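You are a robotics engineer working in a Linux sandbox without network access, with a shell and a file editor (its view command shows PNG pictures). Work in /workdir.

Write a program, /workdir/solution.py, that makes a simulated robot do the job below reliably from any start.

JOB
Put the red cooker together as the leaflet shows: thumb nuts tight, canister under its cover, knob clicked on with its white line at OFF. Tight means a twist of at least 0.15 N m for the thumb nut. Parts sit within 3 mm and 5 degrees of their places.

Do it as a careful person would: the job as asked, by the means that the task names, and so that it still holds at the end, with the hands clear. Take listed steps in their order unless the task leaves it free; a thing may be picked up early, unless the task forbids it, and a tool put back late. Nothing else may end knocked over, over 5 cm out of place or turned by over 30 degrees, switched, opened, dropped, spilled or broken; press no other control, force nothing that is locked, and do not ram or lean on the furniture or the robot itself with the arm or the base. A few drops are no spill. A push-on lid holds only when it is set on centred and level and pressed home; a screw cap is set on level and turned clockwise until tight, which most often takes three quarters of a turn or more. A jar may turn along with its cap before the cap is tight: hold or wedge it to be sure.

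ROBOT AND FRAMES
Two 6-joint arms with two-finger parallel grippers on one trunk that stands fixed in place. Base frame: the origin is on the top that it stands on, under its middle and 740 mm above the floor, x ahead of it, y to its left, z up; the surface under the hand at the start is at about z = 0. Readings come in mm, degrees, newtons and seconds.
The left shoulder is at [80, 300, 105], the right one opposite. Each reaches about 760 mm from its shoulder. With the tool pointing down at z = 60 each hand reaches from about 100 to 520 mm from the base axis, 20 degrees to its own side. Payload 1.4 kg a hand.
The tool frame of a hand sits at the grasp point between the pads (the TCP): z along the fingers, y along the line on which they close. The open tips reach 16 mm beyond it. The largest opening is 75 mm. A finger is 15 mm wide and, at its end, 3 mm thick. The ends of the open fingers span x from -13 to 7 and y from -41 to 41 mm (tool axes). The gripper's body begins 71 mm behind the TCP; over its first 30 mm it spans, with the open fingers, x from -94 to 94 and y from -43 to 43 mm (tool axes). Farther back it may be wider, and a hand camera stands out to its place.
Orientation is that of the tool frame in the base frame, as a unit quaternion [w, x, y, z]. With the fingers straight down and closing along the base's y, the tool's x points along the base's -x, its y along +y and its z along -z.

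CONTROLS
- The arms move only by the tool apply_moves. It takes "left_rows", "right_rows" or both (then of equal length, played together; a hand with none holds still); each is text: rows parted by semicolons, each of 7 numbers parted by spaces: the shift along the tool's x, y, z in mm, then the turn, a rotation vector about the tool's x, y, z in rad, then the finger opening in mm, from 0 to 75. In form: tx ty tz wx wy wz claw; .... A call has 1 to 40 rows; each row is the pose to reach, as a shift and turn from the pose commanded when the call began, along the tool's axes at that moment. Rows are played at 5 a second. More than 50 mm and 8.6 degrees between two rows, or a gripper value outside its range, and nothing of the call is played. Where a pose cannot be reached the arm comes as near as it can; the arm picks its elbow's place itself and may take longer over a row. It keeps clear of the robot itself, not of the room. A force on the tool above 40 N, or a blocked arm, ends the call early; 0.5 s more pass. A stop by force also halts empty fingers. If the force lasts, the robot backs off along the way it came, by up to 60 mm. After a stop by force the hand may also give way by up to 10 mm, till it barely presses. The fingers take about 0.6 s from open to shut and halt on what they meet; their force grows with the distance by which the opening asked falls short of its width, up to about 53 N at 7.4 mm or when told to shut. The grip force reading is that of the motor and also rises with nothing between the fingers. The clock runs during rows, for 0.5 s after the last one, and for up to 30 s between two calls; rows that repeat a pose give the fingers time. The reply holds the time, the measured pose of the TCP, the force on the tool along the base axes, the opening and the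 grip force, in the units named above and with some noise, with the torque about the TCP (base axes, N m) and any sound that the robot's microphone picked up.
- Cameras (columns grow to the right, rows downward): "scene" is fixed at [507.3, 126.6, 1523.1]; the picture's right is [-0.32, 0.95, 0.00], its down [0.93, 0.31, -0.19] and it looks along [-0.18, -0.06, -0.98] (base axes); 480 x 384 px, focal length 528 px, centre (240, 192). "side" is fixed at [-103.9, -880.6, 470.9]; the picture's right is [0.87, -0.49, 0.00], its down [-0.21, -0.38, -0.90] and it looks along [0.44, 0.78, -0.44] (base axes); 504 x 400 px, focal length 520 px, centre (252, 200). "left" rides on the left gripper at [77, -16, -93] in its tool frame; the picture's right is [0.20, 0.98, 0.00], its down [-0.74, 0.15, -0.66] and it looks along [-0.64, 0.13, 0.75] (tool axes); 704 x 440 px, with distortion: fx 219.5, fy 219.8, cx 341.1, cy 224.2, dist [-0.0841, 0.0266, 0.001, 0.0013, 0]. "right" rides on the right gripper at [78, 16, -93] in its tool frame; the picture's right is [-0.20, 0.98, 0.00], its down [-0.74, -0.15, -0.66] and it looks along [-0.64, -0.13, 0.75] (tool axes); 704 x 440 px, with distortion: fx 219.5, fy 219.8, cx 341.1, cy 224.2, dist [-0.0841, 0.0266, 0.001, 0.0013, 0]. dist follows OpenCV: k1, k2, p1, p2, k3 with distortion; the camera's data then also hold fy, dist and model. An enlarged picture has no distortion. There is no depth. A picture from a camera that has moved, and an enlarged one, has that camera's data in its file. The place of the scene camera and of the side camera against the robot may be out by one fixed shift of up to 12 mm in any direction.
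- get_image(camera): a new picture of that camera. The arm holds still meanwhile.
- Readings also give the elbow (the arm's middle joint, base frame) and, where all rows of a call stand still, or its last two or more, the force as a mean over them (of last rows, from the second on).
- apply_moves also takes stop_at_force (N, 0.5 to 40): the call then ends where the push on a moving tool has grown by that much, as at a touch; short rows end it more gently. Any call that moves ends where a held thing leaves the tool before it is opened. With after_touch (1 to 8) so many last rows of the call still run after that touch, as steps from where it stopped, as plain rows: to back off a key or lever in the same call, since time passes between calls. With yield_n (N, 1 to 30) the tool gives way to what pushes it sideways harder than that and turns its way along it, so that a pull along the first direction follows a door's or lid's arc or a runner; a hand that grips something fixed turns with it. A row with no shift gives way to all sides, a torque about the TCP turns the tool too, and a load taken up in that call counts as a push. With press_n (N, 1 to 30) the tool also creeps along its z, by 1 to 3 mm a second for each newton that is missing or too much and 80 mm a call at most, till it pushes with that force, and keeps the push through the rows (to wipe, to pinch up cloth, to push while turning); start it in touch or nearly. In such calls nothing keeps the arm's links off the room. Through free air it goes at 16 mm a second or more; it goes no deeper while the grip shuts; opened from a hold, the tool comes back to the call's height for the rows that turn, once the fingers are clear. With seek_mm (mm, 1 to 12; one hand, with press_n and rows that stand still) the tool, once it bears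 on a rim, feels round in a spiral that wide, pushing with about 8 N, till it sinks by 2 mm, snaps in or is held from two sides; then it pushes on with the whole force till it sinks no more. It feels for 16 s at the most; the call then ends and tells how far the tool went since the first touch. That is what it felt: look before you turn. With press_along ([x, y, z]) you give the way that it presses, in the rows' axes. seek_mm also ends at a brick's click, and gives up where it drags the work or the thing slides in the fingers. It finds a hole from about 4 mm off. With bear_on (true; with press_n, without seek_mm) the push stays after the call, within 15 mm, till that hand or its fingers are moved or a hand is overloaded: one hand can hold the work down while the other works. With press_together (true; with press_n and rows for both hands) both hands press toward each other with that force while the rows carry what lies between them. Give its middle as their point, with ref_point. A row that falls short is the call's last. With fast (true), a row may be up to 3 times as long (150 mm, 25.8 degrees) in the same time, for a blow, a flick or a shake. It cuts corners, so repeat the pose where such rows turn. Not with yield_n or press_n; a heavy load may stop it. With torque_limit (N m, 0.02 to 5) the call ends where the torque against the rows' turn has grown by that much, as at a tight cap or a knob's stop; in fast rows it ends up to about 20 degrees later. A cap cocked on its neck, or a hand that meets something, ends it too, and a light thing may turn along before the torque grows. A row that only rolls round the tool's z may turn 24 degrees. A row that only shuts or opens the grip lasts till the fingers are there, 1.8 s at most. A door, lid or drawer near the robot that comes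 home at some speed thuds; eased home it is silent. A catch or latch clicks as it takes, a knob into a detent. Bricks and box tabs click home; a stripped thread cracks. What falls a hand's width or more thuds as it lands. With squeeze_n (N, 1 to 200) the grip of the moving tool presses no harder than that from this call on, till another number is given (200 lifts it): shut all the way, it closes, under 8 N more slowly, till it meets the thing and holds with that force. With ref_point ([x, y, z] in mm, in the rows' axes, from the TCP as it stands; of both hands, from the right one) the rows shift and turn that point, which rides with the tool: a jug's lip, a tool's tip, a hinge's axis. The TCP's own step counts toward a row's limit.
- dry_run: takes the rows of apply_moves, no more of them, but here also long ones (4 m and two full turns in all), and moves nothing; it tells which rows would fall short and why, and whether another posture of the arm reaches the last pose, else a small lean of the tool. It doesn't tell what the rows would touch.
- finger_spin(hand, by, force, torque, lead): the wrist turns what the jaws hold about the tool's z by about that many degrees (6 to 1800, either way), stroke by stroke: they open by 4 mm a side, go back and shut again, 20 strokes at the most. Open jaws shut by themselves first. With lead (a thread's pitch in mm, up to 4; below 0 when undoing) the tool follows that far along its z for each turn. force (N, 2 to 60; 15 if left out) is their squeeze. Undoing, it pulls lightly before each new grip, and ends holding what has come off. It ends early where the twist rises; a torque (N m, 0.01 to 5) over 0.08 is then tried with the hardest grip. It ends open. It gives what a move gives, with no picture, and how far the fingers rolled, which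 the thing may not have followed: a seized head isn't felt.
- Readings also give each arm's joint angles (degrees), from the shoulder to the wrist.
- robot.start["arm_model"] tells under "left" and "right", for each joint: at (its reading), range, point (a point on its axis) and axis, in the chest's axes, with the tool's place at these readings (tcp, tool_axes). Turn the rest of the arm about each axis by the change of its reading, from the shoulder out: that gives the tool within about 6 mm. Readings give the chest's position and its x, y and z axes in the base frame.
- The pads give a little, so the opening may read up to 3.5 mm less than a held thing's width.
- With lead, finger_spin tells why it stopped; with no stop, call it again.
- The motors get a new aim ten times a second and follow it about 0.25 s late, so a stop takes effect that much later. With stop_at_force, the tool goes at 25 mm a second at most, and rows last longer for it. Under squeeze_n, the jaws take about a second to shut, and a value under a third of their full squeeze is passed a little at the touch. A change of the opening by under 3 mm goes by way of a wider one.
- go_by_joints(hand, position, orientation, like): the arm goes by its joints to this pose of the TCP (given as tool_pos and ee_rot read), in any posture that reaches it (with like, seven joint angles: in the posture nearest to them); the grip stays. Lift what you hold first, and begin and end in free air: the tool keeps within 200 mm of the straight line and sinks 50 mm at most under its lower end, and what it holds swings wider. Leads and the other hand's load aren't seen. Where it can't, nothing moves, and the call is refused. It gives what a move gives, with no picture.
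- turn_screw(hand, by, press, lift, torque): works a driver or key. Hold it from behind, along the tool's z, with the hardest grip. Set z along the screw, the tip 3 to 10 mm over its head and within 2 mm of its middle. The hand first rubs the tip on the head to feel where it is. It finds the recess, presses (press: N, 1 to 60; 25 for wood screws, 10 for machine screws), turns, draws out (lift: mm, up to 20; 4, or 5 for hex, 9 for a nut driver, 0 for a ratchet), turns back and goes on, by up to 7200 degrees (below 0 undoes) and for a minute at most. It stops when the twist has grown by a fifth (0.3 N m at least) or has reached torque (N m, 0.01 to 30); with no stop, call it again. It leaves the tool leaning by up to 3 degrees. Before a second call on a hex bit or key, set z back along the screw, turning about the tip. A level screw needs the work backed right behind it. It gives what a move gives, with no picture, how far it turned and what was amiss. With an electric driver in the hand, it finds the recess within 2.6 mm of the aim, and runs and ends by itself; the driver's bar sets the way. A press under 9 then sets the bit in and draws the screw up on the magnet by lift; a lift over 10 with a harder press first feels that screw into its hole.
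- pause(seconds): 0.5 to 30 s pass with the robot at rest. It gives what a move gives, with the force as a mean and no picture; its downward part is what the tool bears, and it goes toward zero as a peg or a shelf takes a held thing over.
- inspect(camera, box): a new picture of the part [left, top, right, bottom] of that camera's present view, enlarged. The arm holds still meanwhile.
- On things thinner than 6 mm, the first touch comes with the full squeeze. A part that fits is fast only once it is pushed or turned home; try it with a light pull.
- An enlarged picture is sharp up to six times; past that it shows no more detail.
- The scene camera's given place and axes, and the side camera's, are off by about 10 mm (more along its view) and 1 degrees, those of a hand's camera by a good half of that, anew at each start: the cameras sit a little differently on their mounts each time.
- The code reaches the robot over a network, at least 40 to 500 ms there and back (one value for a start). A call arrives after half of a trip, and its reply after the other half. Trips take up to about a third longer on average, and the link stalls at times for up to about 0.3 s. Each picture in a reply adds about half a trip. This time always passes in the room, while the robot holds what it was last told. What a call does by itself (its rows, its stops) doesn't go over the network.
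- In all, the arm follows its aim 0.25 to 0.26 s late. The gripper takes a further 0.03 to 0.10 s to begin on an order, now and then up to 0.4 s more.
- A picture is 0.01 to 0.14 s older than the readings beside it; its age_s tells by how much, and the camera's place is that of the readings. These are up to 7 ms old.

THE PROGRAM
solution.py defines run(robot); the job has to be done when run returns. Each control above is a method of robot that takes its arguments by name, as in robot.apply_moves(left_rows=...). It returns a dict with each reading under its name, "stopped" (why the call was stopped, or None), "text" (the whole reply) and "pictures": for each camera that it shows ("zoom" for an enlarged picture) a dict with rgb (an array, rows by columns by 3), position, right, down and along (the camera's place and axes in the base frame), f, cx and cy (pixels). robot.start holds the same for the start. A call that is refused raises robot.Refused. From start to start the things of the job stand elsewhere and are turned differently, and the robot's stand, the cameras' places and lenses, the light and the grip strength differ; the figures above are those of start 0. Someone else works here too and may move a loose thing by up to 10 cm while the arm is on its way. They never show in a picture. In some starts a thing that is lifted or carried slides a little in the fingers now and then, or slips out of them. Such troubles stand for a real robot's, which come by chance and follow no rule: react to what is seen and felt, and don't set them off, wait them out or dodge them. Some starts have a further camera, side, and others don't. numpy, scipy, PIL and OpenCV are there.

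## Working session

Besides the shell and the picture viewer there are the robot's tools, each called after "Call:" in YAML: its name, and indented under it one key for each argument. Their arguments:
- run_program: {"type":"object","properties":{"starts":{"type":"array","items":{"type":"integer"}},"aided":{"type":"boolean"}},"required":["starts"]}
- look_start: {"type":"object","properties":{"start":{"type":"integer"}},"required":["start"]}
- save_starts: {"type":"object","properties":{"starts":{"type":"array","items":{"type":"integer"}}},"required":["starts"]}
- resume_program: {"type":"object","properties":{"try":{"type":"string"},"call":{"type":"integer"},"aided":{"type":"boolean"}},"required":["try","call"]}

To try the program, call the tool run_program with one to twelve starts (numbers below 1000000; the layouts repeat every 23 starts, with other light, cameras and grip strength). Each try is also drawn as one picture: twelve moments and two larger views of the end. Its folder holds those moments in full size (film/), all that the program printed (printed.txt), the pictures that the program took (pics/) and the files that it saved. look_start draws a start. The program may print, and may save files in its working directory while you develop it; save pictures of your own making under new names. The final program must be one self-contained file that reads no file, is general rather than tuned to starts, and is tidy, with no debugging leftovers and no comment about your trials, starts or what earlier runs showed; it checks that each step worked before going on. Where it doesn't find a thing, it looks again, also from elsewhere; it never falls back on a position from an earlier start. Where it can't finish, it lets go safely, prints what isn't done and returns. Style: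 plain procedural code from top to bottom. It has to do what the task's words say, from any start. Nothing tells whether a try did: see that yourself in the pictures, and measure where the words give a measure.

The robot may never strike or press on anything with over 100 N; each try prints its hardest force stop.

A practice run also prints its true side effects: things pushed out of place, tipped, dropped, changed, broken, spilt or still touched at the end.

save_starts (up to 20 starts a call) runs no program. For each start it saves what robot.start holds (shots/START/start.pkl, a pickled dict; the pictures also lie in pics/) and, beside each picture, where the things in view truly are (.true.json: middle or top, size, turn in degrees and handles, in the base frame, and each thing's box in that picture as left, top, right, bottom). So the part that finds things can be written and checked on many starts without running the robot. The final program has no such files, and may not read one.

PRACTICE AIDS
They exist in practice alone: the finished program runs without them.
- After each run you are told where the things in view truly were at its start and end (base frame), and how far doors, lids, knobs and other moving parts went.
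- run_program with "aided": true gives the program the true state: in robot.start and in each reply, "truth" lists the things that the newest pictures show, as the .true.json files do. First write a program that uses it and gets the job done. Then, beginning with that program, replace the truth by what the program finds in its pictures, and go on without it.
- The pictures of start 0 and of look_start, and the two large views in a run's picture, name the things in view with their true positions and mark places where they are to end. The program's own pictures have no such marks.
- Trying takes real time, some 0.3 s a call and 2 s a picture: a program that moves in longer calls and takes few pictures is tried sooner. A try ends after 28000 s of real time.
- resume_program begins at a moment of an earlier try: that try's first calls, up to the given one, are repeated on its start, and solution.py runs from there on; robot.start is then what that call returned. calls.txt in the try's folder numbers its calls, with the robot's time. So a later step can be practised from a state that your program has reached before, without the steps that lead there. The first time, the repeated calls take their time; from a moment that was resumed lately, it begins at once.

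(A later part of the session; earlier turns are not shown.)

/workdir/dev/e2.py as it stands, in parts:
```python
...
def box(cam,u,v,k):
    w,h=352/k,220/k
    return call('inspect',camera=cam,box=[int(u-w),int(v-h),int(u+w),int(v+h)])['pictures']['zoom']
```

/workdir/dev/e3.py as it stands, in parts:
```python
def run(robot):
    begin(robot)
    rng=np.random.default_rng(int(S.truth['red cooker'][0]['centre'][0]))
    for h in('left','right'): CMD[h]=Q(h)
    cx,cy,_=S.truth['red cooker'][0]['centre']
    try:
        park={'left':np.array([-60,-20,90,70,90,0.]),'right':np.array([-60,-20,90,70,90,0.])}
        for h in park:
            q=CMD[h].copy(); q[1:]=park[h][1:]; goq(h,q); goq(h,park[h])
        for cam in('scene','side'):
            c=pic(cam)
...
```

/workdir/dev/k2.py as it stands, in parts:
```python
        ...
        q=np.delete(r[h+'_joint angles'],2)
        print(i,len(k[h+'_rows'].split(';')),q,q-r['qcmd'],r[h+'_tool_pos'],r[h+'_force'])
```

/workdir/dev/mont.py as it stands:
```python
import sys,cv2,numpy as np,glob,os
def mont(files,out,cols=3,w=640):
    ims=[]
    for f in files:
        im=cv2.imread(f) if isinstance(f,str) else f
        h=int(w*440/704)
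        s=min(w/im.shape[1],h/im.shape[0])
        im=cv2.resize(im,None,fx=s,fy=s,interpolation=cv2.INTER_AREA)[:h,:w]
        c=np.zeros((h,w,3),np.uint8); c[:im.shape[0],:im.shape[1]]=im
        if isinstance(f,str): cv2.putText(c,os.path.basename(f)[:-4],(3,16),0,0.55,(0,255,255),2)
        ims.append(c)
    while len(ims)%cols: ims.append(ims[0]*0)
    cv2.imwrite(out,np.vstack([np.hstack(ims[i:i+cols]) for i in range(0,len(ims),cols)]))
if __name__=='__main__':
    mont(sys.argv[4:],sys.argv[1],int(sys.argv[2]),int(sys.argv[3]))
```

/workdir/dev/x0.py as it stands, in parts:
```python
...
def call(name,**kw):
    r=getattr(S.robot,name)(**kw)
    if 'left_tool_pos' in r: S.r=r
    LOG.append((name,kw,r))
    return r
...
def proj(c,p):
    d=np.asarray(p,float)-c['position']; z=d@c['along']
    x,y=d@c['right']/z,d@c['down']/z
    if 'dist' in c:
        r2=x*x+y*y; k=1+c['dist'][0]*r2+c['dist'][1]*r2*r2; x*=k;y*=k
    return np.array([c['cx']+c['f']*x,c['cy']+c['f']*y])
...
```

View /workdir/tmp/a.png

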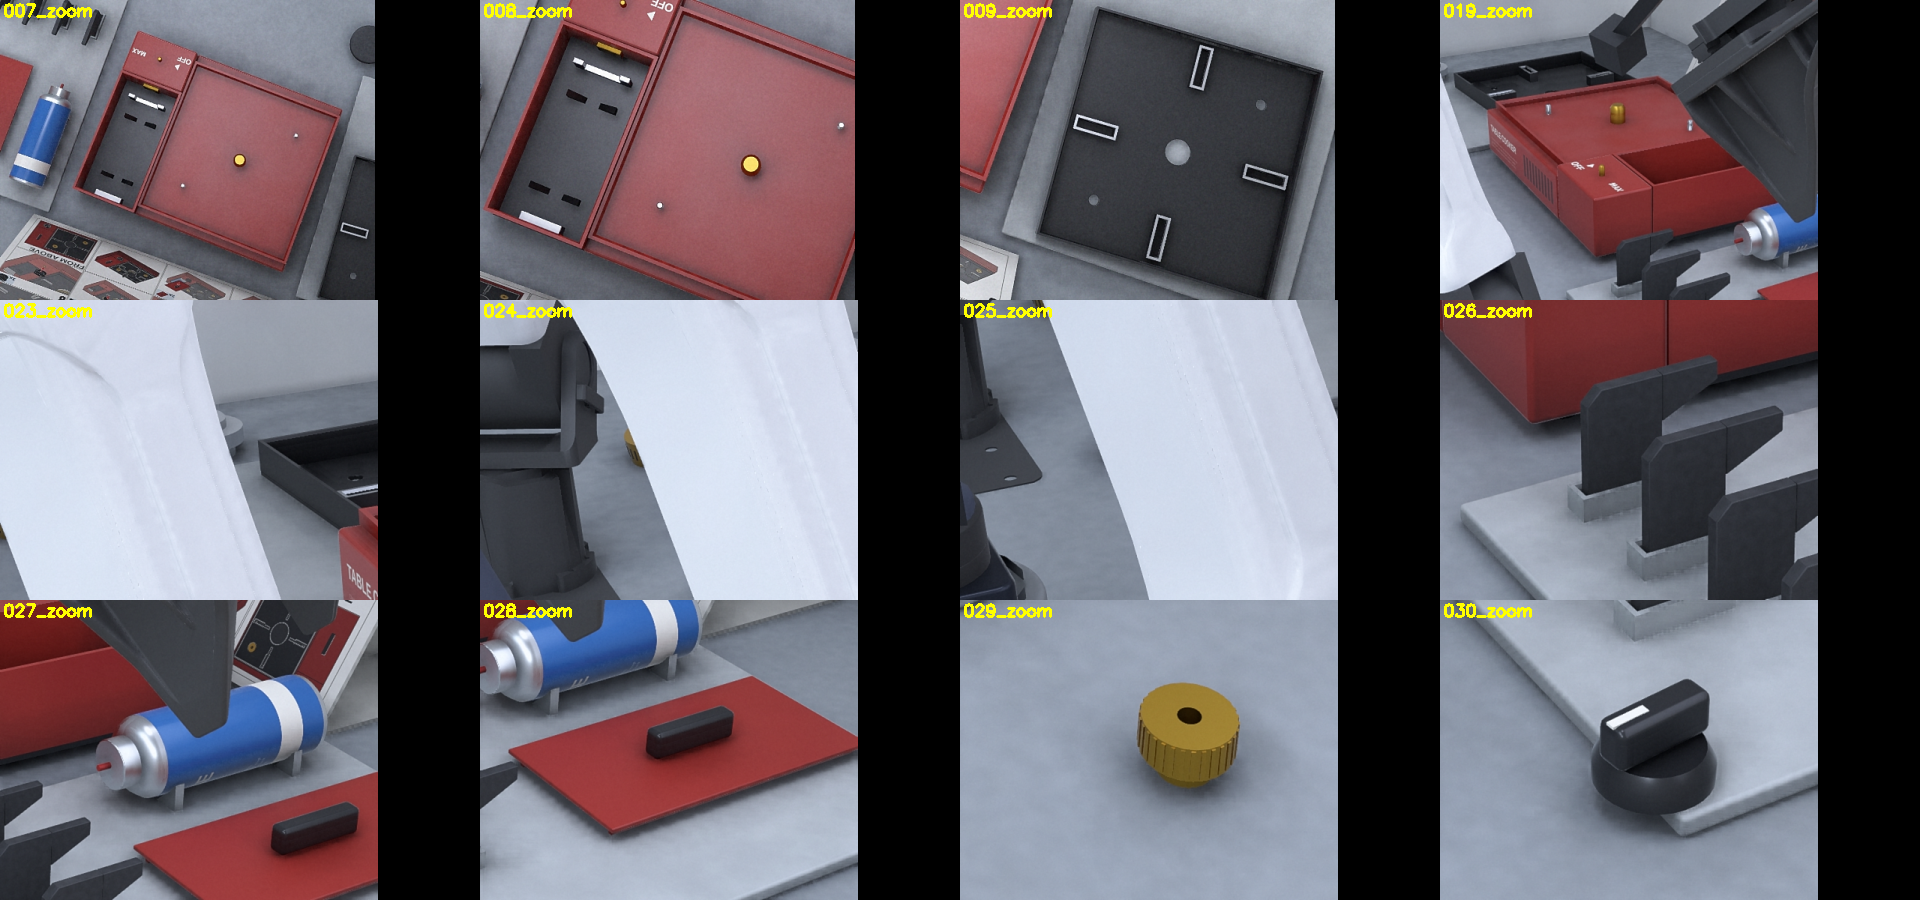

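```bash
mkdir -p /workdir/src && cd /workdir/src && cat > a_geom.py <<'EOF'
"""Puts the red table cooker together in the order of its leaflet.

Every part has an edge model that is fitted to the pictures. The scene camera finds the parts,
the hand cameras guide each grip and each insertion, and every step is checked by sight.
Lengths are in mm, angles in degrees unless they are part of a twist, poses are 4 x 4 matrices.
"""
from types import SimpleNamespace as Record

import cv2
import numpy as np
from scipy.optimize import least_squares
from scipy.spatial.transform import Rotation

cv2.setNumThreads(1)


# ---------------------------------------------------------------- poses

EYE = np.eye(4)
UP = np.array([0.0, 0.0, 1.0])


def shift(x=0.0, y=0.0, z=0.0):
    T = EYE.copy()
    T[:3, 3] = x, y, z
    return T


def turn(axis, degrees):
    """The turn about coordinate axis 0, 1 or 2."""
    c, s = np.cos(np.radians(degrees)), np.sin(np.radians(degrees))
    i, j = (axis + 1) % 3, (axis + 2) % 3
    T = EYE.copy()
    T[i, i], T[i, j], T[j, i], T[j, j] = c, -s, s, c
    return T


def from_twist(v):
    """The pose for a shift v[:3] and a rotation vector v[3:] in radians."""
    T = shift(*v[:3])
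    T[:3, :3] = cv2.Rodrigues(np.array(v[3:6], float))[0]
    return T


def to_twist(T):
    return np.r_[T[:3, 3], Rotation.from_matrix(T[:3, :3]).as_rotvec()]


def inv(T):
    out = EYE.copy()
    out[:3, :3] = T[:3, :3].T
    out[:3, 3] = -T[:3, :3].T @ T[:3, 3]
    return out


def carry(T, points):
    return np.asarray(points, float) @ T[:3, :3].T + T[:3, 3]


def norm(v):
    return np.linalg.norm(v, axis=-1)


def unit(v):
    return v / np.maximum(norm(v), 1e-9)[..., None]


def wrap(degrees, period=360.0):
    return (degrees + period / 2) % period - period / 2


def yaw_of(T):
    return np.degrees(np.arctan2(T[1, 0] - T[0, 1], T[0, 0] + T[1, 1]))


def tilt_of(T):
    return np.degrees(np.arccos(np.clip(T[2, 2], -1, 1)))


def angle_of(T):
    return np.degrees(np.arccos(np.clip((np.trace(T[:3, :3]) - 1) / 2, -1, 1)))


def swing(a, b):
    """The shortest turn that takes direction a to direction b."""
    axis = np.cross(a, b)
    return from_twist(np.r_[0, 0, 0, unit(axis) * np.arctan2(norm(axis), np.dot(a, b))])


# ---------------------------------------------------------------- edge models
# A model holds points on its sharp edges with their directions and spacings, its cones (whose
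# outline depends on the eye) and convex hulls that hide what lies behind them.

def model(points=(), ways=(), steps=(), cones=(), hulls=()):
    return Record(points=np.reshape(points, (-1, 3)), ways=np.reshape(ways, (-1, 3)),
                  steps=np.reshape(steps, -1), cones=list(cones), hulls=list(hulls))


def merge(*models):
    return model(np.concatenate([m.points for m in models]), np.concatenate([m.ways for m in models]),
                 np.concatenate([m.steps for m in models]),
                 [c for m in models for c in m.cones], [h for m in models for h in m.hulls])


def moved(m, T):
    back = inv(T)
    return model(carry(T, m.points), m.ways @ T[:3, :3].T, m.steps,
                 [(T @ c[0], *c[1:]) for c in m.cones], [h @ back for h in m.hulls])


def line(a, b, step):
    a, b = np.array(a, float), np.array(b, float)
    n = max(1, round(norm(b - a) / step))
    along = (np.arange(n)[:, None] + 0.5) / n
    return model(a + along * (b - a), np.tile(unit(b - a), (n, 1)), np.full(n, step))


def loop(outline, z, step):
    return merge(*[line([*a, z], [*b, z], step) for a, b in zip(outline, np.roll(outline, -1, 0))])


def solid(outline, z0, z1):
    """A prism without edges, over a convex outline that runs counter-clockwise."""
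    a = np.array(outline, float)
    out = unit(np.roll(a, -1, 0) - a) @ [[0, -1], [1, 0]]
    sides = np.c_[out, np.zeros(len(a)), -(out * a).sum(1)]
    return model(hulls=[np.r_[sides, [[0, 0, 1, -z1], [0, 0, -1, z0]]]])


def cage(outline, z0, z1, step):
    return merge(loop(outline, z0, step), loop(outline, z1, step), *[line([*p, z0], [*p, z1], step) for p in outline])


def prism(outline, z0, z1, step):
    return merge(solid(outline, z0, z1), cage(outline, z0, z1, step))


def rect(x0, x1, y0, y1):
    return [(x0, y0), (x1, y0), (x1, y1), (x0, y1)]


def walls(x0, x1, y0, y1, thick, z0, z1, step):
    """Four walls inside a rectangle."""
    inner = x0 + thick, x1 - thick, y0 + thick, y1 - thick
    sides = (x0, inner[0], y0, y1), (inner[1], x1, y0, y1), (x0, x1, y0, inner[2]), (x0, x1, inner[3], y1)
    return merge(cage(rect(x0, x1, y0, y1), z0, z1, step), cage(rect(*inner), z0, z1, step),
                 *[solid(rect(*side), z0, z1) for side in sides])


def circle(r, z, step):
    n = max(8, round(2 * np.pi * r / step))
    a = np.arange(n) * 2 * np.pi / n
    return model(np.c_[r * np.cos(a), r * np.sin(a), np.full(n, z)], np.c_[-np.sin(a), np.cos(a), np.zeros(n)],
                 np.full(n, step))


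def cone(r0, z0, r1, z1, step, rims=(0, 1)):
    a = np.arange(20) * np.pi / 10
    slope = (r1 - r0) / (z1 - z0)
    sides = np.c_[np.cos(a), np.sin(a), np.full(20, -slope), np.full(20, slope * z0 - 0.987 * r0)]
    body = model(cones=[(EYE, r0, z0, r1, z1, step)], hulls=[np.r_[sides, [[0, 0, 1, -z1], [0, 0, -1, z0]]]])
    return merge(body, *[circle(*((r0, z0), (r1, z1))[k], step) for k in rims])


def edges_from(m, eye):
    """The model's sharp edges together with its cones' outlines as seen from the eye."""
    lines = [m]
    for T, r0, z0, r1, z1, step in m.cones:
        x, y, z = carry(inv(T), eye)
        ratio = (r0 + (r1 - r0) * (z - z0) / (z1 - z0)) / max(np.hypot(x, y), 1e-6)
        if abs(ratio) < 1:
            for a in np.arctan2(y, x) + np.arccos(ratio) * np.array([1, -1]):
                ends = carry(T, [[r * np.cos(a), r * np.sin(a), h] for r, h in ((r0, z0), (r1, z1))])
                lines.append(line(*ends, step))
    return merge(*lines)


def hidden(hulls, points, eye, skin=0.15):
    """Which points lie behind one of the hulls."""
    out = np.zeros(len(points), bool)
    for planes in hulls:
        a = planes[:, :3] @ points.T + planes[:, 3:] + skin
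        b = (planes[:, :3] @ eye + planes[:, 3] + skin)[:, None]
        t = a / (a - b + 1e-12)
        out |= np.where(a > b, t, 0).max(0, initial=0) < np.where(a <= b, t, 1).min(0, initial=1)
    return out
EOF
cat > b_fit.py <<'EOF'


# ---------------------------------------------------------------- pictures and model fitting

def make_view(picture):
    """A picture without distortion, with the camera's pose as the robot gives it."""
    T = shift(*picture['position'])
    T[:3, :3] = Rotation.from_matrix(np.c_[picture['right'], picture['down'], picture['along']]).as_matrix()
    rgb = np.ascontiguousarray(picture['rgb'])
    return Record(rgb=rgb, T=T, f=picture['f'], centre=np.array([picture['cx'], picture['cy']]) - 0.5,
                  size=np.array(rgb.shape[1::-1]), slopes={})


def project(view, points):
    """Pixels of points given in the camera's frame."""
    return view.centre + view.f * points[..., :2] / np.maximum(points[..., 2:], 1e-3)


def slopes(view, blur):
    """The colour gradient's outer product per pixel, in units of the picture's grain."""
    if blur not in view.slopes:
        smooth = cv2.GaussianBlur(np.sqrt(view.rgb.astype(np.float32) + 4), (0, 0), blur)
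        gx, gy = cv2.Scharr(smooth, -1, 1, 0), cv2.Scharr(smooth, -1, 0, 1)
        ones = np.ones((1, 3), np.float32)
        tensor = cv2.merge([cv2.transform(a * b, ones) for a, b in ((gx, gx), (gx, gy), (gy, gy))])
        grain = np.median(tensor[::3, ::3, 0] + tensor[::3, ::3, 2]) + (0.6 / blur) ** 2
        view.slopes[blur] = tensor / np.float32(grain)
    return view.slopes[blur]


def edge_strength(view, blur, pixels, normals):
    """How steep the picture is across each normal at the pixels, and how well that marks an edge (0 to 1)."""
    t = cv2.remap(slopes(view, blur), pixels.astype(np.float32), None, cv2.INTER_LINEAR)
    nx, ny = normals[:, :1].astype(np.float32), normals[:, 1:].astype(np.float32)
    across = np.maximum(t[..., 0] * nx * nx + 2 * t[..., 1] * nx * ny + t[..., 2] * ny * ny, 0)
    aligned = across / (t[..., 0] + t[..., 2] + 1e-6)
    return np.sqrt(across), across / (across + 25) * aligned ** 4


def visible_edges(view, m, T, blockers=()):
    """The edge points of a model at pose T in the camera's frame that show, past the blockers' hulls."""
    eye = inv(T)[:3, 3]
    e = edges_from(m, eye)
    seen = carry(T, e.points)
    pixels = project(view, seen)
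    along = project(view, seen + 0.1 * e.ways @ T[:3, :3].T) - pixels
    k = np.flatnonzero((seen[:, 2] > 25) & (pixels > 3).all(1) & (pixels < view.size - 4).all(1))
    k = k[~hidden(m.hulls, e.points[k], eye)]
    k = k[~hidden(blockers, seen[k], np.zeros(3))]
    return Record(points=e.points[k], pixels=pixels[k], normals=unit(along[k]) @ [[0, 1], [-1, 0]],
                  weights=np.minimum(1, 10 * norm(along[k]) * e.steps[k] / 4))


def edge_peaks(view, edges, reach, blur):
    """The best few edges in the picture across each model edge: their offsets in pixels and their worth."""
    spacing = max(1.0, blur * 0.7)
    offsets = np.arange(-np.ceil(reach / spacing) - 1, np.ceil(reach / spacing) + 2) * spacing
    steep, worth = edge_strength(view, blur, edges.pixels[:, None] + offsets[:, None] * edges.normals[:, None],
                                 edges.normals)
    before, here, after = steep[:, :-2], steep[:, 1:-1], steep[:, 2:]
    worth = worth[:, 1:-1] * ((here > before) & (here >= after))
    places = offsets[1:-1] + spacing * np.clip(0.5 * (after - before) / (2 * here - before - after + 1e-6), -1, 1)
    best = np.argsort(-worth, axis=1)[:, :4]
    return np.take_along_axis(places, best, 1), np.take_along_axis(worth, best, 1)


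def match(view, m, T, blockers=(), reach=1.5):
    """The share of the model's visible edges that the picture confirms."""
    edges = visible_edges(view, m, T, blockers)
    if len(edges.points) < 8:
        return 0.0
    places, worth = edge_peaks(view, edges, 2 * reach, 1.2)
    return float(np.average((worth * np.exp(-0.5 * (places / reach) ** 2)).max(1), weights=edges.weights))


def slide(view, m, T, reach, blockers=(), count=1):
    """Swing the model about the camera, by up to reach pixels, to where its edges match best."""
    edges = visible_edges(view, m, T, blockers)
    if len(edges.points) < 8:
        return [(0.0, T)]
    blur = 1.2 if reach <= 24 else 2.0 if reach <= 60 else 3.5
    grid = np.arange(-(reach // (1.3 * blur)), reach // (1.3 * blur) + 1) * 1.3 * blur
    shifts = np.stack(np.meshgrid(grid, grid), -1).reshape(-1, 2)
    k = np.unique(np.linspace(0, len(edges.points) - 1, 250).astype(int))
    worth = edge_strength(view, blur, edges.pixels[k, None] + shifts, edges.normals[k])[1]
    scores = (edges.weights[k] @ worth / edges.weights[k].sum()).reshape(len(grid), -1)
    peaks = np.where(scores >= cv2.dilate(scores, np.ones((3, 3))), scores, 0).ravel()
    middle = edges.pixels.mean(0) - view.centre
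    return [(peaks[i], swing(np.r_[middle, view.f], np.r_[middle + shifts[i], view.f]) @ T)
            for i in np.argsort(-peaks)[:count]]


def stiffness(mm, degrees):
    """The information matrix of a twist known to within so many mm and degrees (one value or three of each)."""
    return np.diag(np.r_[np.ones(3) * mm, np.radians(np.ones(3) * degrees)] ** -2.0)


def refine(view, m, T, reaches=(12, 6, 3), blockers=(), prior=None, trust=None):
    """Fit the model's pose in the camera's frame to the edges. Gives the pose and its information matrix."""
    prior = T if prior is None else prior
    trust = stiffness(20, 10) if trust is None else trust
    normal_matrix = np.zeros((6, 6))
    for reach in reaches:
        edges = visible_edges(view, m, T, blockers)
        if len(edges.points) < 8:
            break
        places, worth = edge_peaks(view, edges, reach, 2.0 if reach > 8 else 1.2)
        for spread in reach * np.array([0.6, 0.5, 0.4, 0.33, 0.28]):
            seen = carry(T, edges.points)
            misses = places - ((project(view, seen) - edges.pixels) * edges.normals).sum(1)[:, None]
            votes = worth * np.exp(-0.5 * (misses / spread) ** 2)
            total = votes.sum(1)
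            miss = (votes * misses).sum(1) / (total + 1e-9)
            weight = edges.weights * total / (total + 0.25) / (1.5 + spread) ** 2
            pull = view.f / seen[:, 2:] * np.c_[edges.normals, -(edges.normals * seen[:, :2]).sum(1) / seen[:, 2]]
            pull = pull @ T[:3, :3]
            J = np.c_[pull, np.cross(edges.points, pull)]
            normal_matrix = J.T @ (J * weight[:, None])
            T = T @ from_twist(np.linalg.solve(normal_matrix + trust,
                                               J.T @ (weight * miss) + trust @ to_twist(inv(T) @ prior)))
    return T, normal_matrix
EOF
cd ../dev && cat > dv.py <<'EOF'
import pickle,glob,sys,os
os.environ.setdefault('OPENBLAS_NUM_THREADS','1')
for _f in sorted(glob.glob('/workdir/src/[a-y]_*.py')): exec(compile(open(_f).read(),_f,'exec'))
from mont import mont
np.set_printoptions(precision=2,suppress=True,linewidth=200)
def draw(view,m,T,blockers=(),im=None,col=(0,255,0),s=2):
    if im is None: im=cv2.resize((255*(view.rgb[...,::-1]/255.)**0.7).astype(np.uint8),None,fx=s,fy=s,interpolation=cv2.INTER_CUBIC)
    e=visible_edges(view,m,T,blockers)
    for p in e.pixels: cv2.circle(im,tuple(np.round(((p+.5)*s-.5)*4).astype(int).tolist()),5,col,-1,cv2.LINE_AA,2)
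    return im
def load(run): return pickle.load(open(f'/workdir/runs/{run}/log.pkl','rb'))
def truth_pose(L,name,k=0):
    t=[t for t in L[0][2]['truth'] if t['name']==name][k]
    return shift(*t['centre'][:2],t['centre'][2]-t['size'][2]/2 if name!='red cooker' else 0)@turn(2,t['yaw'])
def zooms(L):
    out=[];last=None
    for i,(n,k,r) in enumerate(L):
        if 'left_tool_pos' in r: last=r
        if n=='inspect':
            v=make_view(r['pictures']['zoom']); v.cam=k['camera']; v.r=last; v.i=i; v.box=k['box']; out.append(v)
    return out
def toolpose(r,h):
    q=r[h+'_ee_rot']; T=shift(*r[h+'_tool_pos']); T[:3,:3]=Rotation.from_quat([*q[1:],q[0]]).as_matrix(); return T
def ortho(view,T,x0,x1,y0,y1,z,s=4,grid=10):
    X,Y=np.meshgrid(np.arange(x0,x1,1/s),np.arange(y1,y0,-1/s))
    px=project(view,carry(T,np.stack([X,Y,X*0+z],-1))).astype(np.float32)
    im=cv2.remap((255*(view.rgb[...,::-1]/255.)**0.7).astype(np.uint8),px,None,cv2.INTER_CUBIC); o=im.copy()
    for x in range(int(np.ceil(x0/grid))*grid,int(x1),grid):
        u=int((x-x0)*s); cv2.line(o,(u,0),(u,9999),(255,255,0),1)
    for y in range(int(np.ceil(y0/grid))*grid,int(y1),grid):
        v=int((y1-y)*s); cv2.line(o,(0,v),(9999,v),(255,255,0),1)
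    im=cv2.addWeighted(im,.75,o,.25,0)
    for x in range(int(np.ceil(x0/grid/2))*grid*2,int(x1),grid*2): cv2.putText(im,str(x),(int((x-x0)*s)-8,12),0,.4,(0,255,255),1)
    for y in range(int(np.ceil(y0/grid/2))*grid*2,int(y1),grid*2): cv2.putText(im,str(y),(0,int((y1-y)*s)+4),0,.4,(0,255,255),1)
    return im
EOF
python3 -c "
from dv import *
L=load('007_start0'); Z=zooms(L)
v=Z[0]; a=ortho(v,inv(v.T)@truth_pose(L,'red cooker'),-190,190,-150,150,60,3)
v=Z[2]; b=ortho(v,inv(v.T)@truth_pose(L,'drip pan'),-130,130,-150,150,10,3)
cv2.imwrite('../tmp/a.png',np.hstack([a,b]))
"
```

```text
(no output)
```

View /workdir/tmp/a.png

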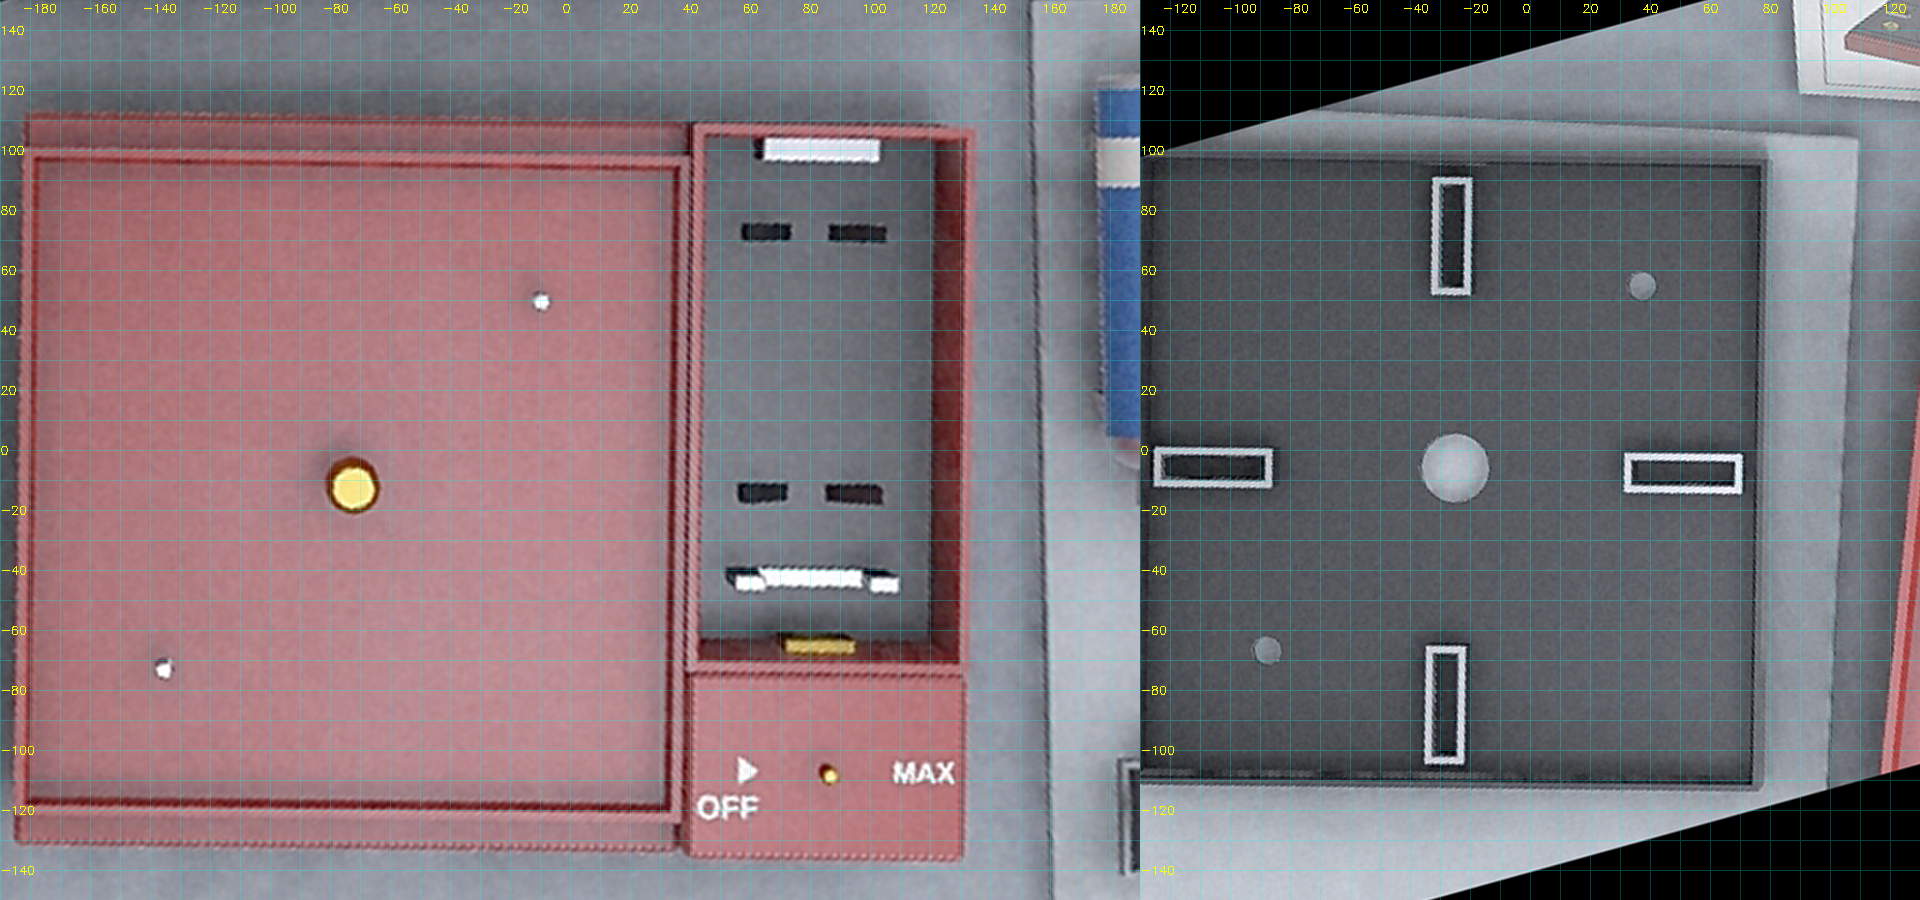

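```bash
cd /workdir/dev && cat > ba.py <<'EOF'
from dv import *
def ba(fn,par,free,obs,reaches=(8,6,4,3,3,2),sig=3.0,verbose=True):
    """obs: list of [view,T,blockers]; updates T in place; returns par"""
    par=dict(par); p0=dict(par)
    for reach in reaches:
        m=fn(Record(**par)); ms=[]
        for k in free:
            for e in (1e-3,-1e-3):
                m2=fn(Record(**{**par,k:par[k]+e}))
                if len(m2.points)==len(m.points): break
            ms.append((m2,e))
        n=len(free); blocks=[]
        for v,T,bl in obs:
            eye=inv(T)[:3,3]; e=edges_from(m,eye); ve=visible_edges(v,m,T,bl)
            from scipy.spatial import cKDTree
            k=cKDTree(e.points).query(ve.points)[1]
            places,worth=edge_peaks(v,ve,reach,1.2)
            seen=carry(T,ve.points)
            pull=v.f/seen[:,2:]*np.c_[ve.normals,-(ve.normals*seen[:,:2]).sum(1)/seen[:,2]]@T[:3,:3]
            Jp=np.zeros((len(k),n))
            for j,(m2,eps) in enumerate(ms):
                e2=edges_from(m2,eye)
                if len(e2.points)==len(e.points): Jp[:,j]=((e2.points[k]-e.points[k])*pull).sum(1)/eps
            blocks.append((np.c_[pull,np.cross(ve.points,pull)],Jp,places,worth,ve.weights))
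        N=n+6*len(obs); x=np.zeros(N)
        for sp in reach*np.array([.6,.5,.4,.33,.28,.28]):
            H=np.zeros((N,N)); g=np.zeros(N); rs=[]
            for i,(J,Jp,pl,wo,w) in enumerate(blocks):
                idx=np.r_[np.arange(n),n+6*i+np.arange(6)]; JJ=np.c_[Jp,J]
                mi=pl-(JJ@x[idx])[:,None]; vo=wo*np.exp(-.5*(mi/sp)**2); tot=vo.sum(1)
                tgt=(vo*pl).sum(1)/(tot+1e-9); ww=w*tot/(tot+.25)
                H[np.ix_(idx,idx)]+=JJ.T@(JJ*ww[:,None]); g[idx]+=JJ.T@(ww*tgt)
                H[np.ix_(idx[n:],idx[n:])]+=stiffness(10,3)
                rs.append(np.sqrt(np.average((tgt-JJ@x[idx])**2,weights=ww)))
            for j,k in enumerate(free): H[j,j]+=1/sig**2; g[j]+=(p0[k]-par[k])/sig**2
            x=np.linalg.solve(H,g)
        for j,k in enumerate(free): par[k]+=x[j]
        for i,o in enumerate(obs): o[1]=o[1]@from_twist(x[n+6*i:n+6*i+6])
    sd=np.sqrt(np.diag(np.linalg.inv(H)))
    if verbose: print('rms %.2f'%np.mean(rs),', '.join('%s=%.2f'%(k,par[k])+('(%.1f)'%sd[j] if sd[j]>.15 else '') for j,k in enumerate(free)))
    return par
def acquire(v,m,T,bl=(),reach=60):
    best=[]
    for a in (-4,0,4):
        for s,T1 in slide(v,m,turn(2,a)@T,reach,bl,3):
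            T2,_=refine(v,m,T1,(14,10,6,3),bl); best.append((match(v,m,T2,bl),T2))
    return max(best,key=lambda b:b[0])
def fingers0(v):
    if v.cam not in('left','right'): return []
    g=v.r[v.cam+'_finger_gap']/2
    from scipy.spatial import ConvexHull
    X=inv(v.T)@toolpose(v.r,v.cam); out=[]
    for s in(1,-1):
        P=[[x,s*(g+y),z] for z,xs,ys in((12,(-14,10),(-4,9)),(-71,(-70,-5),(-4,34))) for x in xs for y in ys]
        out.append(ConvexHull(carry(X,P)).equations)
    return out
EOF
cat > f1.py <<'EOF'
from ba import *
def cooker(p,s=3):
    peg=lambda r,z0,z1,c,ch: merge(cone(r,z0,r,z1-ch,1,(0,)),cone(r,z1-ch,r-c,z1,1,(1,)))
    return merge(prism(rect(p.x0,p.x1,-p.y,p.y),p.zb,p.zd,s),
      moved(walls(-p.ro,p.ro,-p.ro,p.ro,p.rt,p.zd,p.zr,s),shift(p.px)),
      walls(p.bx0,p.bx1,p.by0,p.by1,p.bt,p.zf,p.zt,s),
      prism(rect(p.cx0,p.cx1,p.cy0,p.by0),p.zb,p.zc,s),
      moved(peg(p.pr,p.zd,p.pz,p.pc,p.ph),shift(p.px)),
      *[moved(peg(p.sr,p.zd,p.sz,p.sc,p.sh),shift(p.px+k*p.sx,k*p.sy)) for k in(1,-1)],
      moved(peg(p.kr,p.zc,p.kz,p.kc,p.kh),shift(p.kx,p.ky)),
      loop([(p.t0,p.ky-p.tw),(p.t1,p.ky),(p.t0,p.ky+p.tw)],p.zc+.2,1))
par=dict(x0=-159,x1=68,y=123,zb=2,zd=55,ro=112,rt=3,zr=61,px=-45.5,bx0=68,bx1=159,by0=-62,by1=123,bt=3,zf=6,zt=62,cx0=68,cx1=159,cy0=-123,zc=62,pr=8.5,pz=83,pc=2,ph=3,sr=3,sz=70,sc=1,sh=1.5,sx=62,sy=62,kr=3,kz=72,kc=1,kh=1.5,kx=113.5,ky=-94,t0=83,t1=91,tw=5)
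if __name__=='__main__':
    obs=[]
    for run in('007_start0','007_start5'):
        L=load(run); C=truth_pose(L,'red cooker')
        for v in zooms(L):
            if v.cam in('left','right') and v.f<400:
                bl=fingers0(v); s,T=acquire(v,cooker(Record(**par)),inv(v.T)@C,bl); obs.append([v,T,bl]); v.C=C; v.run=run; print('%.2f'%s,end=' ',flush=True)
        break
    pickle.dump(obs,open('obs1.pkl','wb'))
    mont([draw(v,cooker(Record(**par)),T,bl) for v,T,bl in obs[1::5]],'../tmp/a.png',3,640)
EOF
time python3 f1.py
```

```text
0.59 0.59 0.63 0.59 0.61 0.66 0.57 0.66 0.51 0.64 0.53 0.64 0.62 0.64 0.45 0.44 0.52 0.48 0.57 0.54 0.51 0.52 0.56 0.52 0.60 0.60 0.46 0.42 
real	0m17.201s
user	0m16.257s
sys	0m0.879s
```

View /workdir/tmp/a.png

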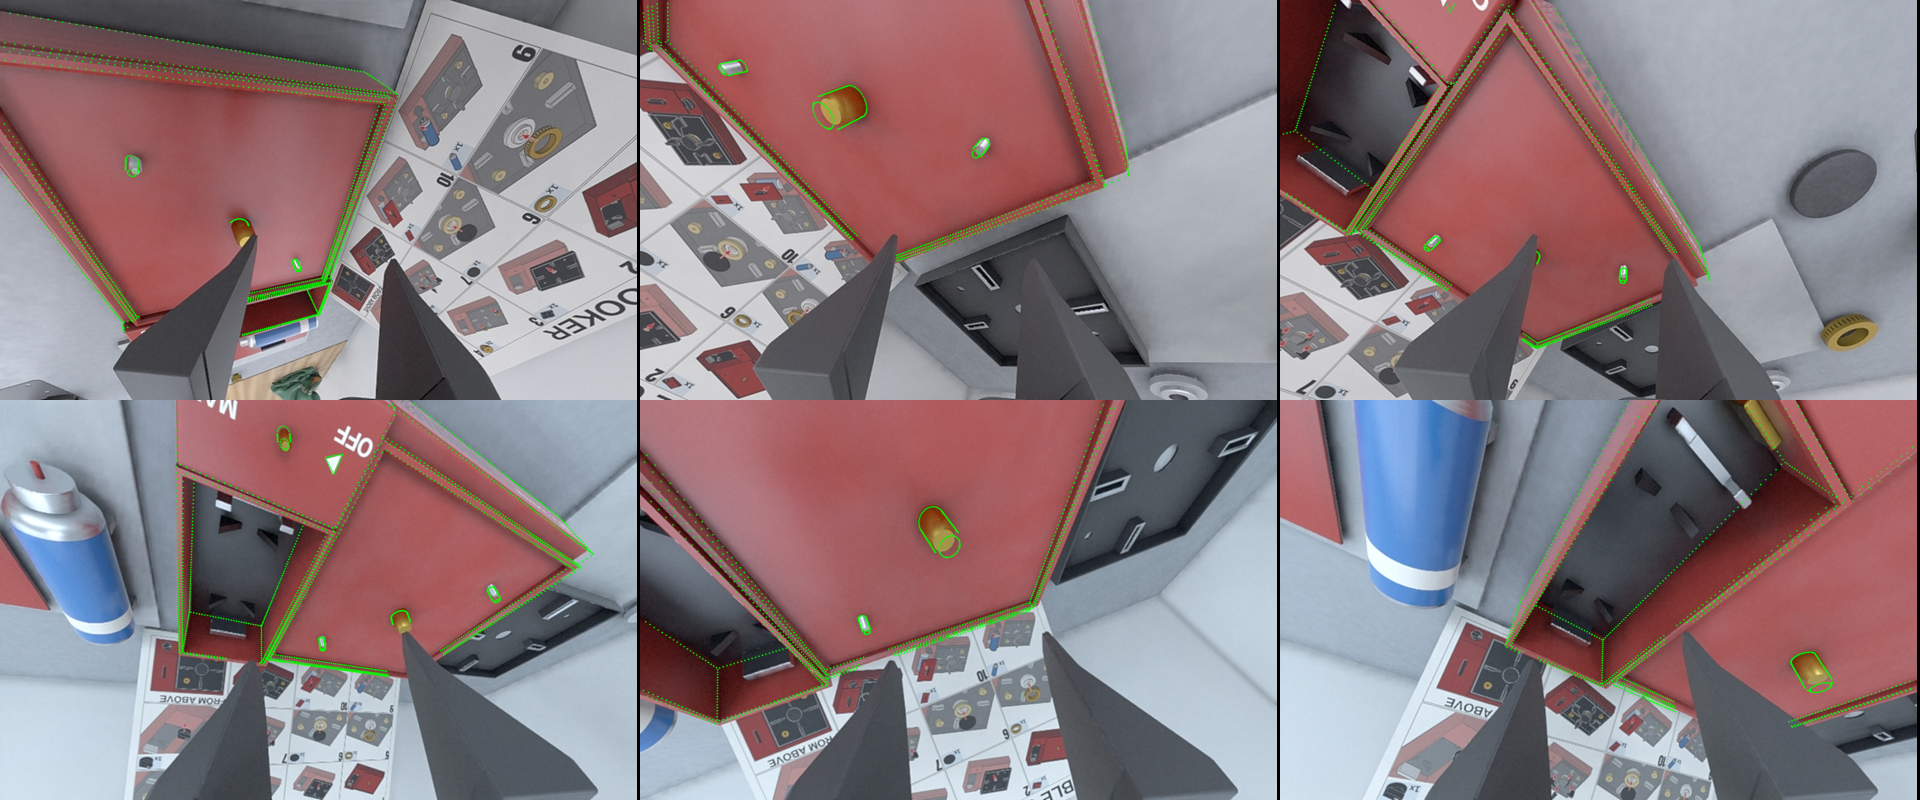

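```bash
cd /workdir/dev && cat > f2.py <<'EOF'
from f1 import *
for k in('zd','zr','zt','zc','sz','kz','zf','zb'): par[k]+=5
obs=pickle.load(open('obs1.pkl','rb'))
for o in obs: o[1]=o[1]@shift(z=-5)
free=[k for k in par if k not in('x0','bx1','pz')]
par=ba(cooker,par,free,obs,(8,6,5,4,3,3))
obs=[]
for run in('007_start0','007_start5','006_start3','005_start2','005_start12'):
    L=load(run); C=truth_pose(L,'red cooker')
    for v in zooms(L):
        if v.cam in('left','right') and (v.f<400 or v.i>36) and np.abs(carry(inv(C),v.r[v.cam+'_tool_pos'])[:2]).max()<165:
            bl=fingers0(v); s,T=acquire(v,cooker(Record(**par)),inv(v.T)@C,bl); v.C=C; v.run=run; print('%.2f'%s,end=' ',flush=True)
            v.slopes={1.2:v.slopes[1.2]} if 1.2 in v.slopes else {}
            if s>.5: obs.append([v,T,bl])
print(len(obs))
par=ba(cooker,par,free,obs,(6,5,4,3,3,2))
for o in obs: o[0].slopes={}
pickle.dump((par,obs),open('obs2.pkl','wb'))
mont([draw(v,cooker(Record(**par)),T,bl) for v,T,bl in [obs[6],obs[20]]],'../tmp/a.png',2,960)
EOF
time python3 f2.py
```

```text
rms 0.70 x1=64.76, y=122.92, zb=12.50(0.2), zd=62.00, ro=111.36, rt=3.17, zr=68.26, px=-47.57, bx0=64.57, by0=-61.30, by1=121.27, bt=3.57, zf=11.86, zt=72.34, cx0=65.08, cx1=157.18, cy0=-122.69, zc=71.86, pr=9.15, pc=2.41, ph=5.92(0.5), sr=2.96, sz=72.96(0.2), sc=1.03, sh=3.57(0.6), sx=62.22, sy=61.87, kr=2.59, kz=80.73(0.3), kc=2.56(0.2), kh=-0.33(1.3), kx=111.56, ky=-93.42, t0=82.26, t1=88.43(0.2), tw=5.25(0.2)
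0.53 0.62 0.64 0.69 0.67 0.67 0.69 0.57 0.67 0.64 0.56 0.66 0.68 0.66 0.68 0.70 0.72 0.50 0.55 0.62 0.54 0.49 0.61 0.64 0.60 0.54 0.51 0.58 0.61 0.67 0.66 0.53 0.54 0.53 0.59 0.61 0.65 0.55 0.54 0.63 0.54 0.57 0.61 0.50 0.43 0.63 0.48 0.57 0.58 0.61 0.66 0.67 0.62 0.61 0.66 0.64 0.62 0.65 0.61 0.69 0.62 0.67 0.68 0.66 0.64 0.59 0.66 0.64 0.68 0.70 0.66 0.62 0.54 0.61 0.63 0.65 0.51 0.71 0.65 0.57 0.60 0.59 0.46 0.54 0.54 0.40 81
rms 0.50 x1=62.44, y=123.12, zb=9.25, zd=62.44, ro=111.87, rt=3.13, zr=68.27, px=-47.32, bx0=65.51, by0=-60.62, by1=122.26, bt=3.34, zf=10.58, zt=72.11, cx0=65.53, cx1=157.60, cy0=-123.05, zc=72.04, pr=9.06, pc=2.49, ph=5.39(0.2), sr=2.95, sz=73.25, sc=1.00, sh=3.68(0.4), sx=62.39, sy=62.20, kr=2.79, kz=80.73(3.0), kc=2.56(3.0), kh=-0.33(3.0), kx=111.80, ky=-93.81, t0=83.22, t1=89.71(0.2), tw=4.59(0.2)
real	1m24.374s
user	1m22.624s
sys	0m1.515s
```

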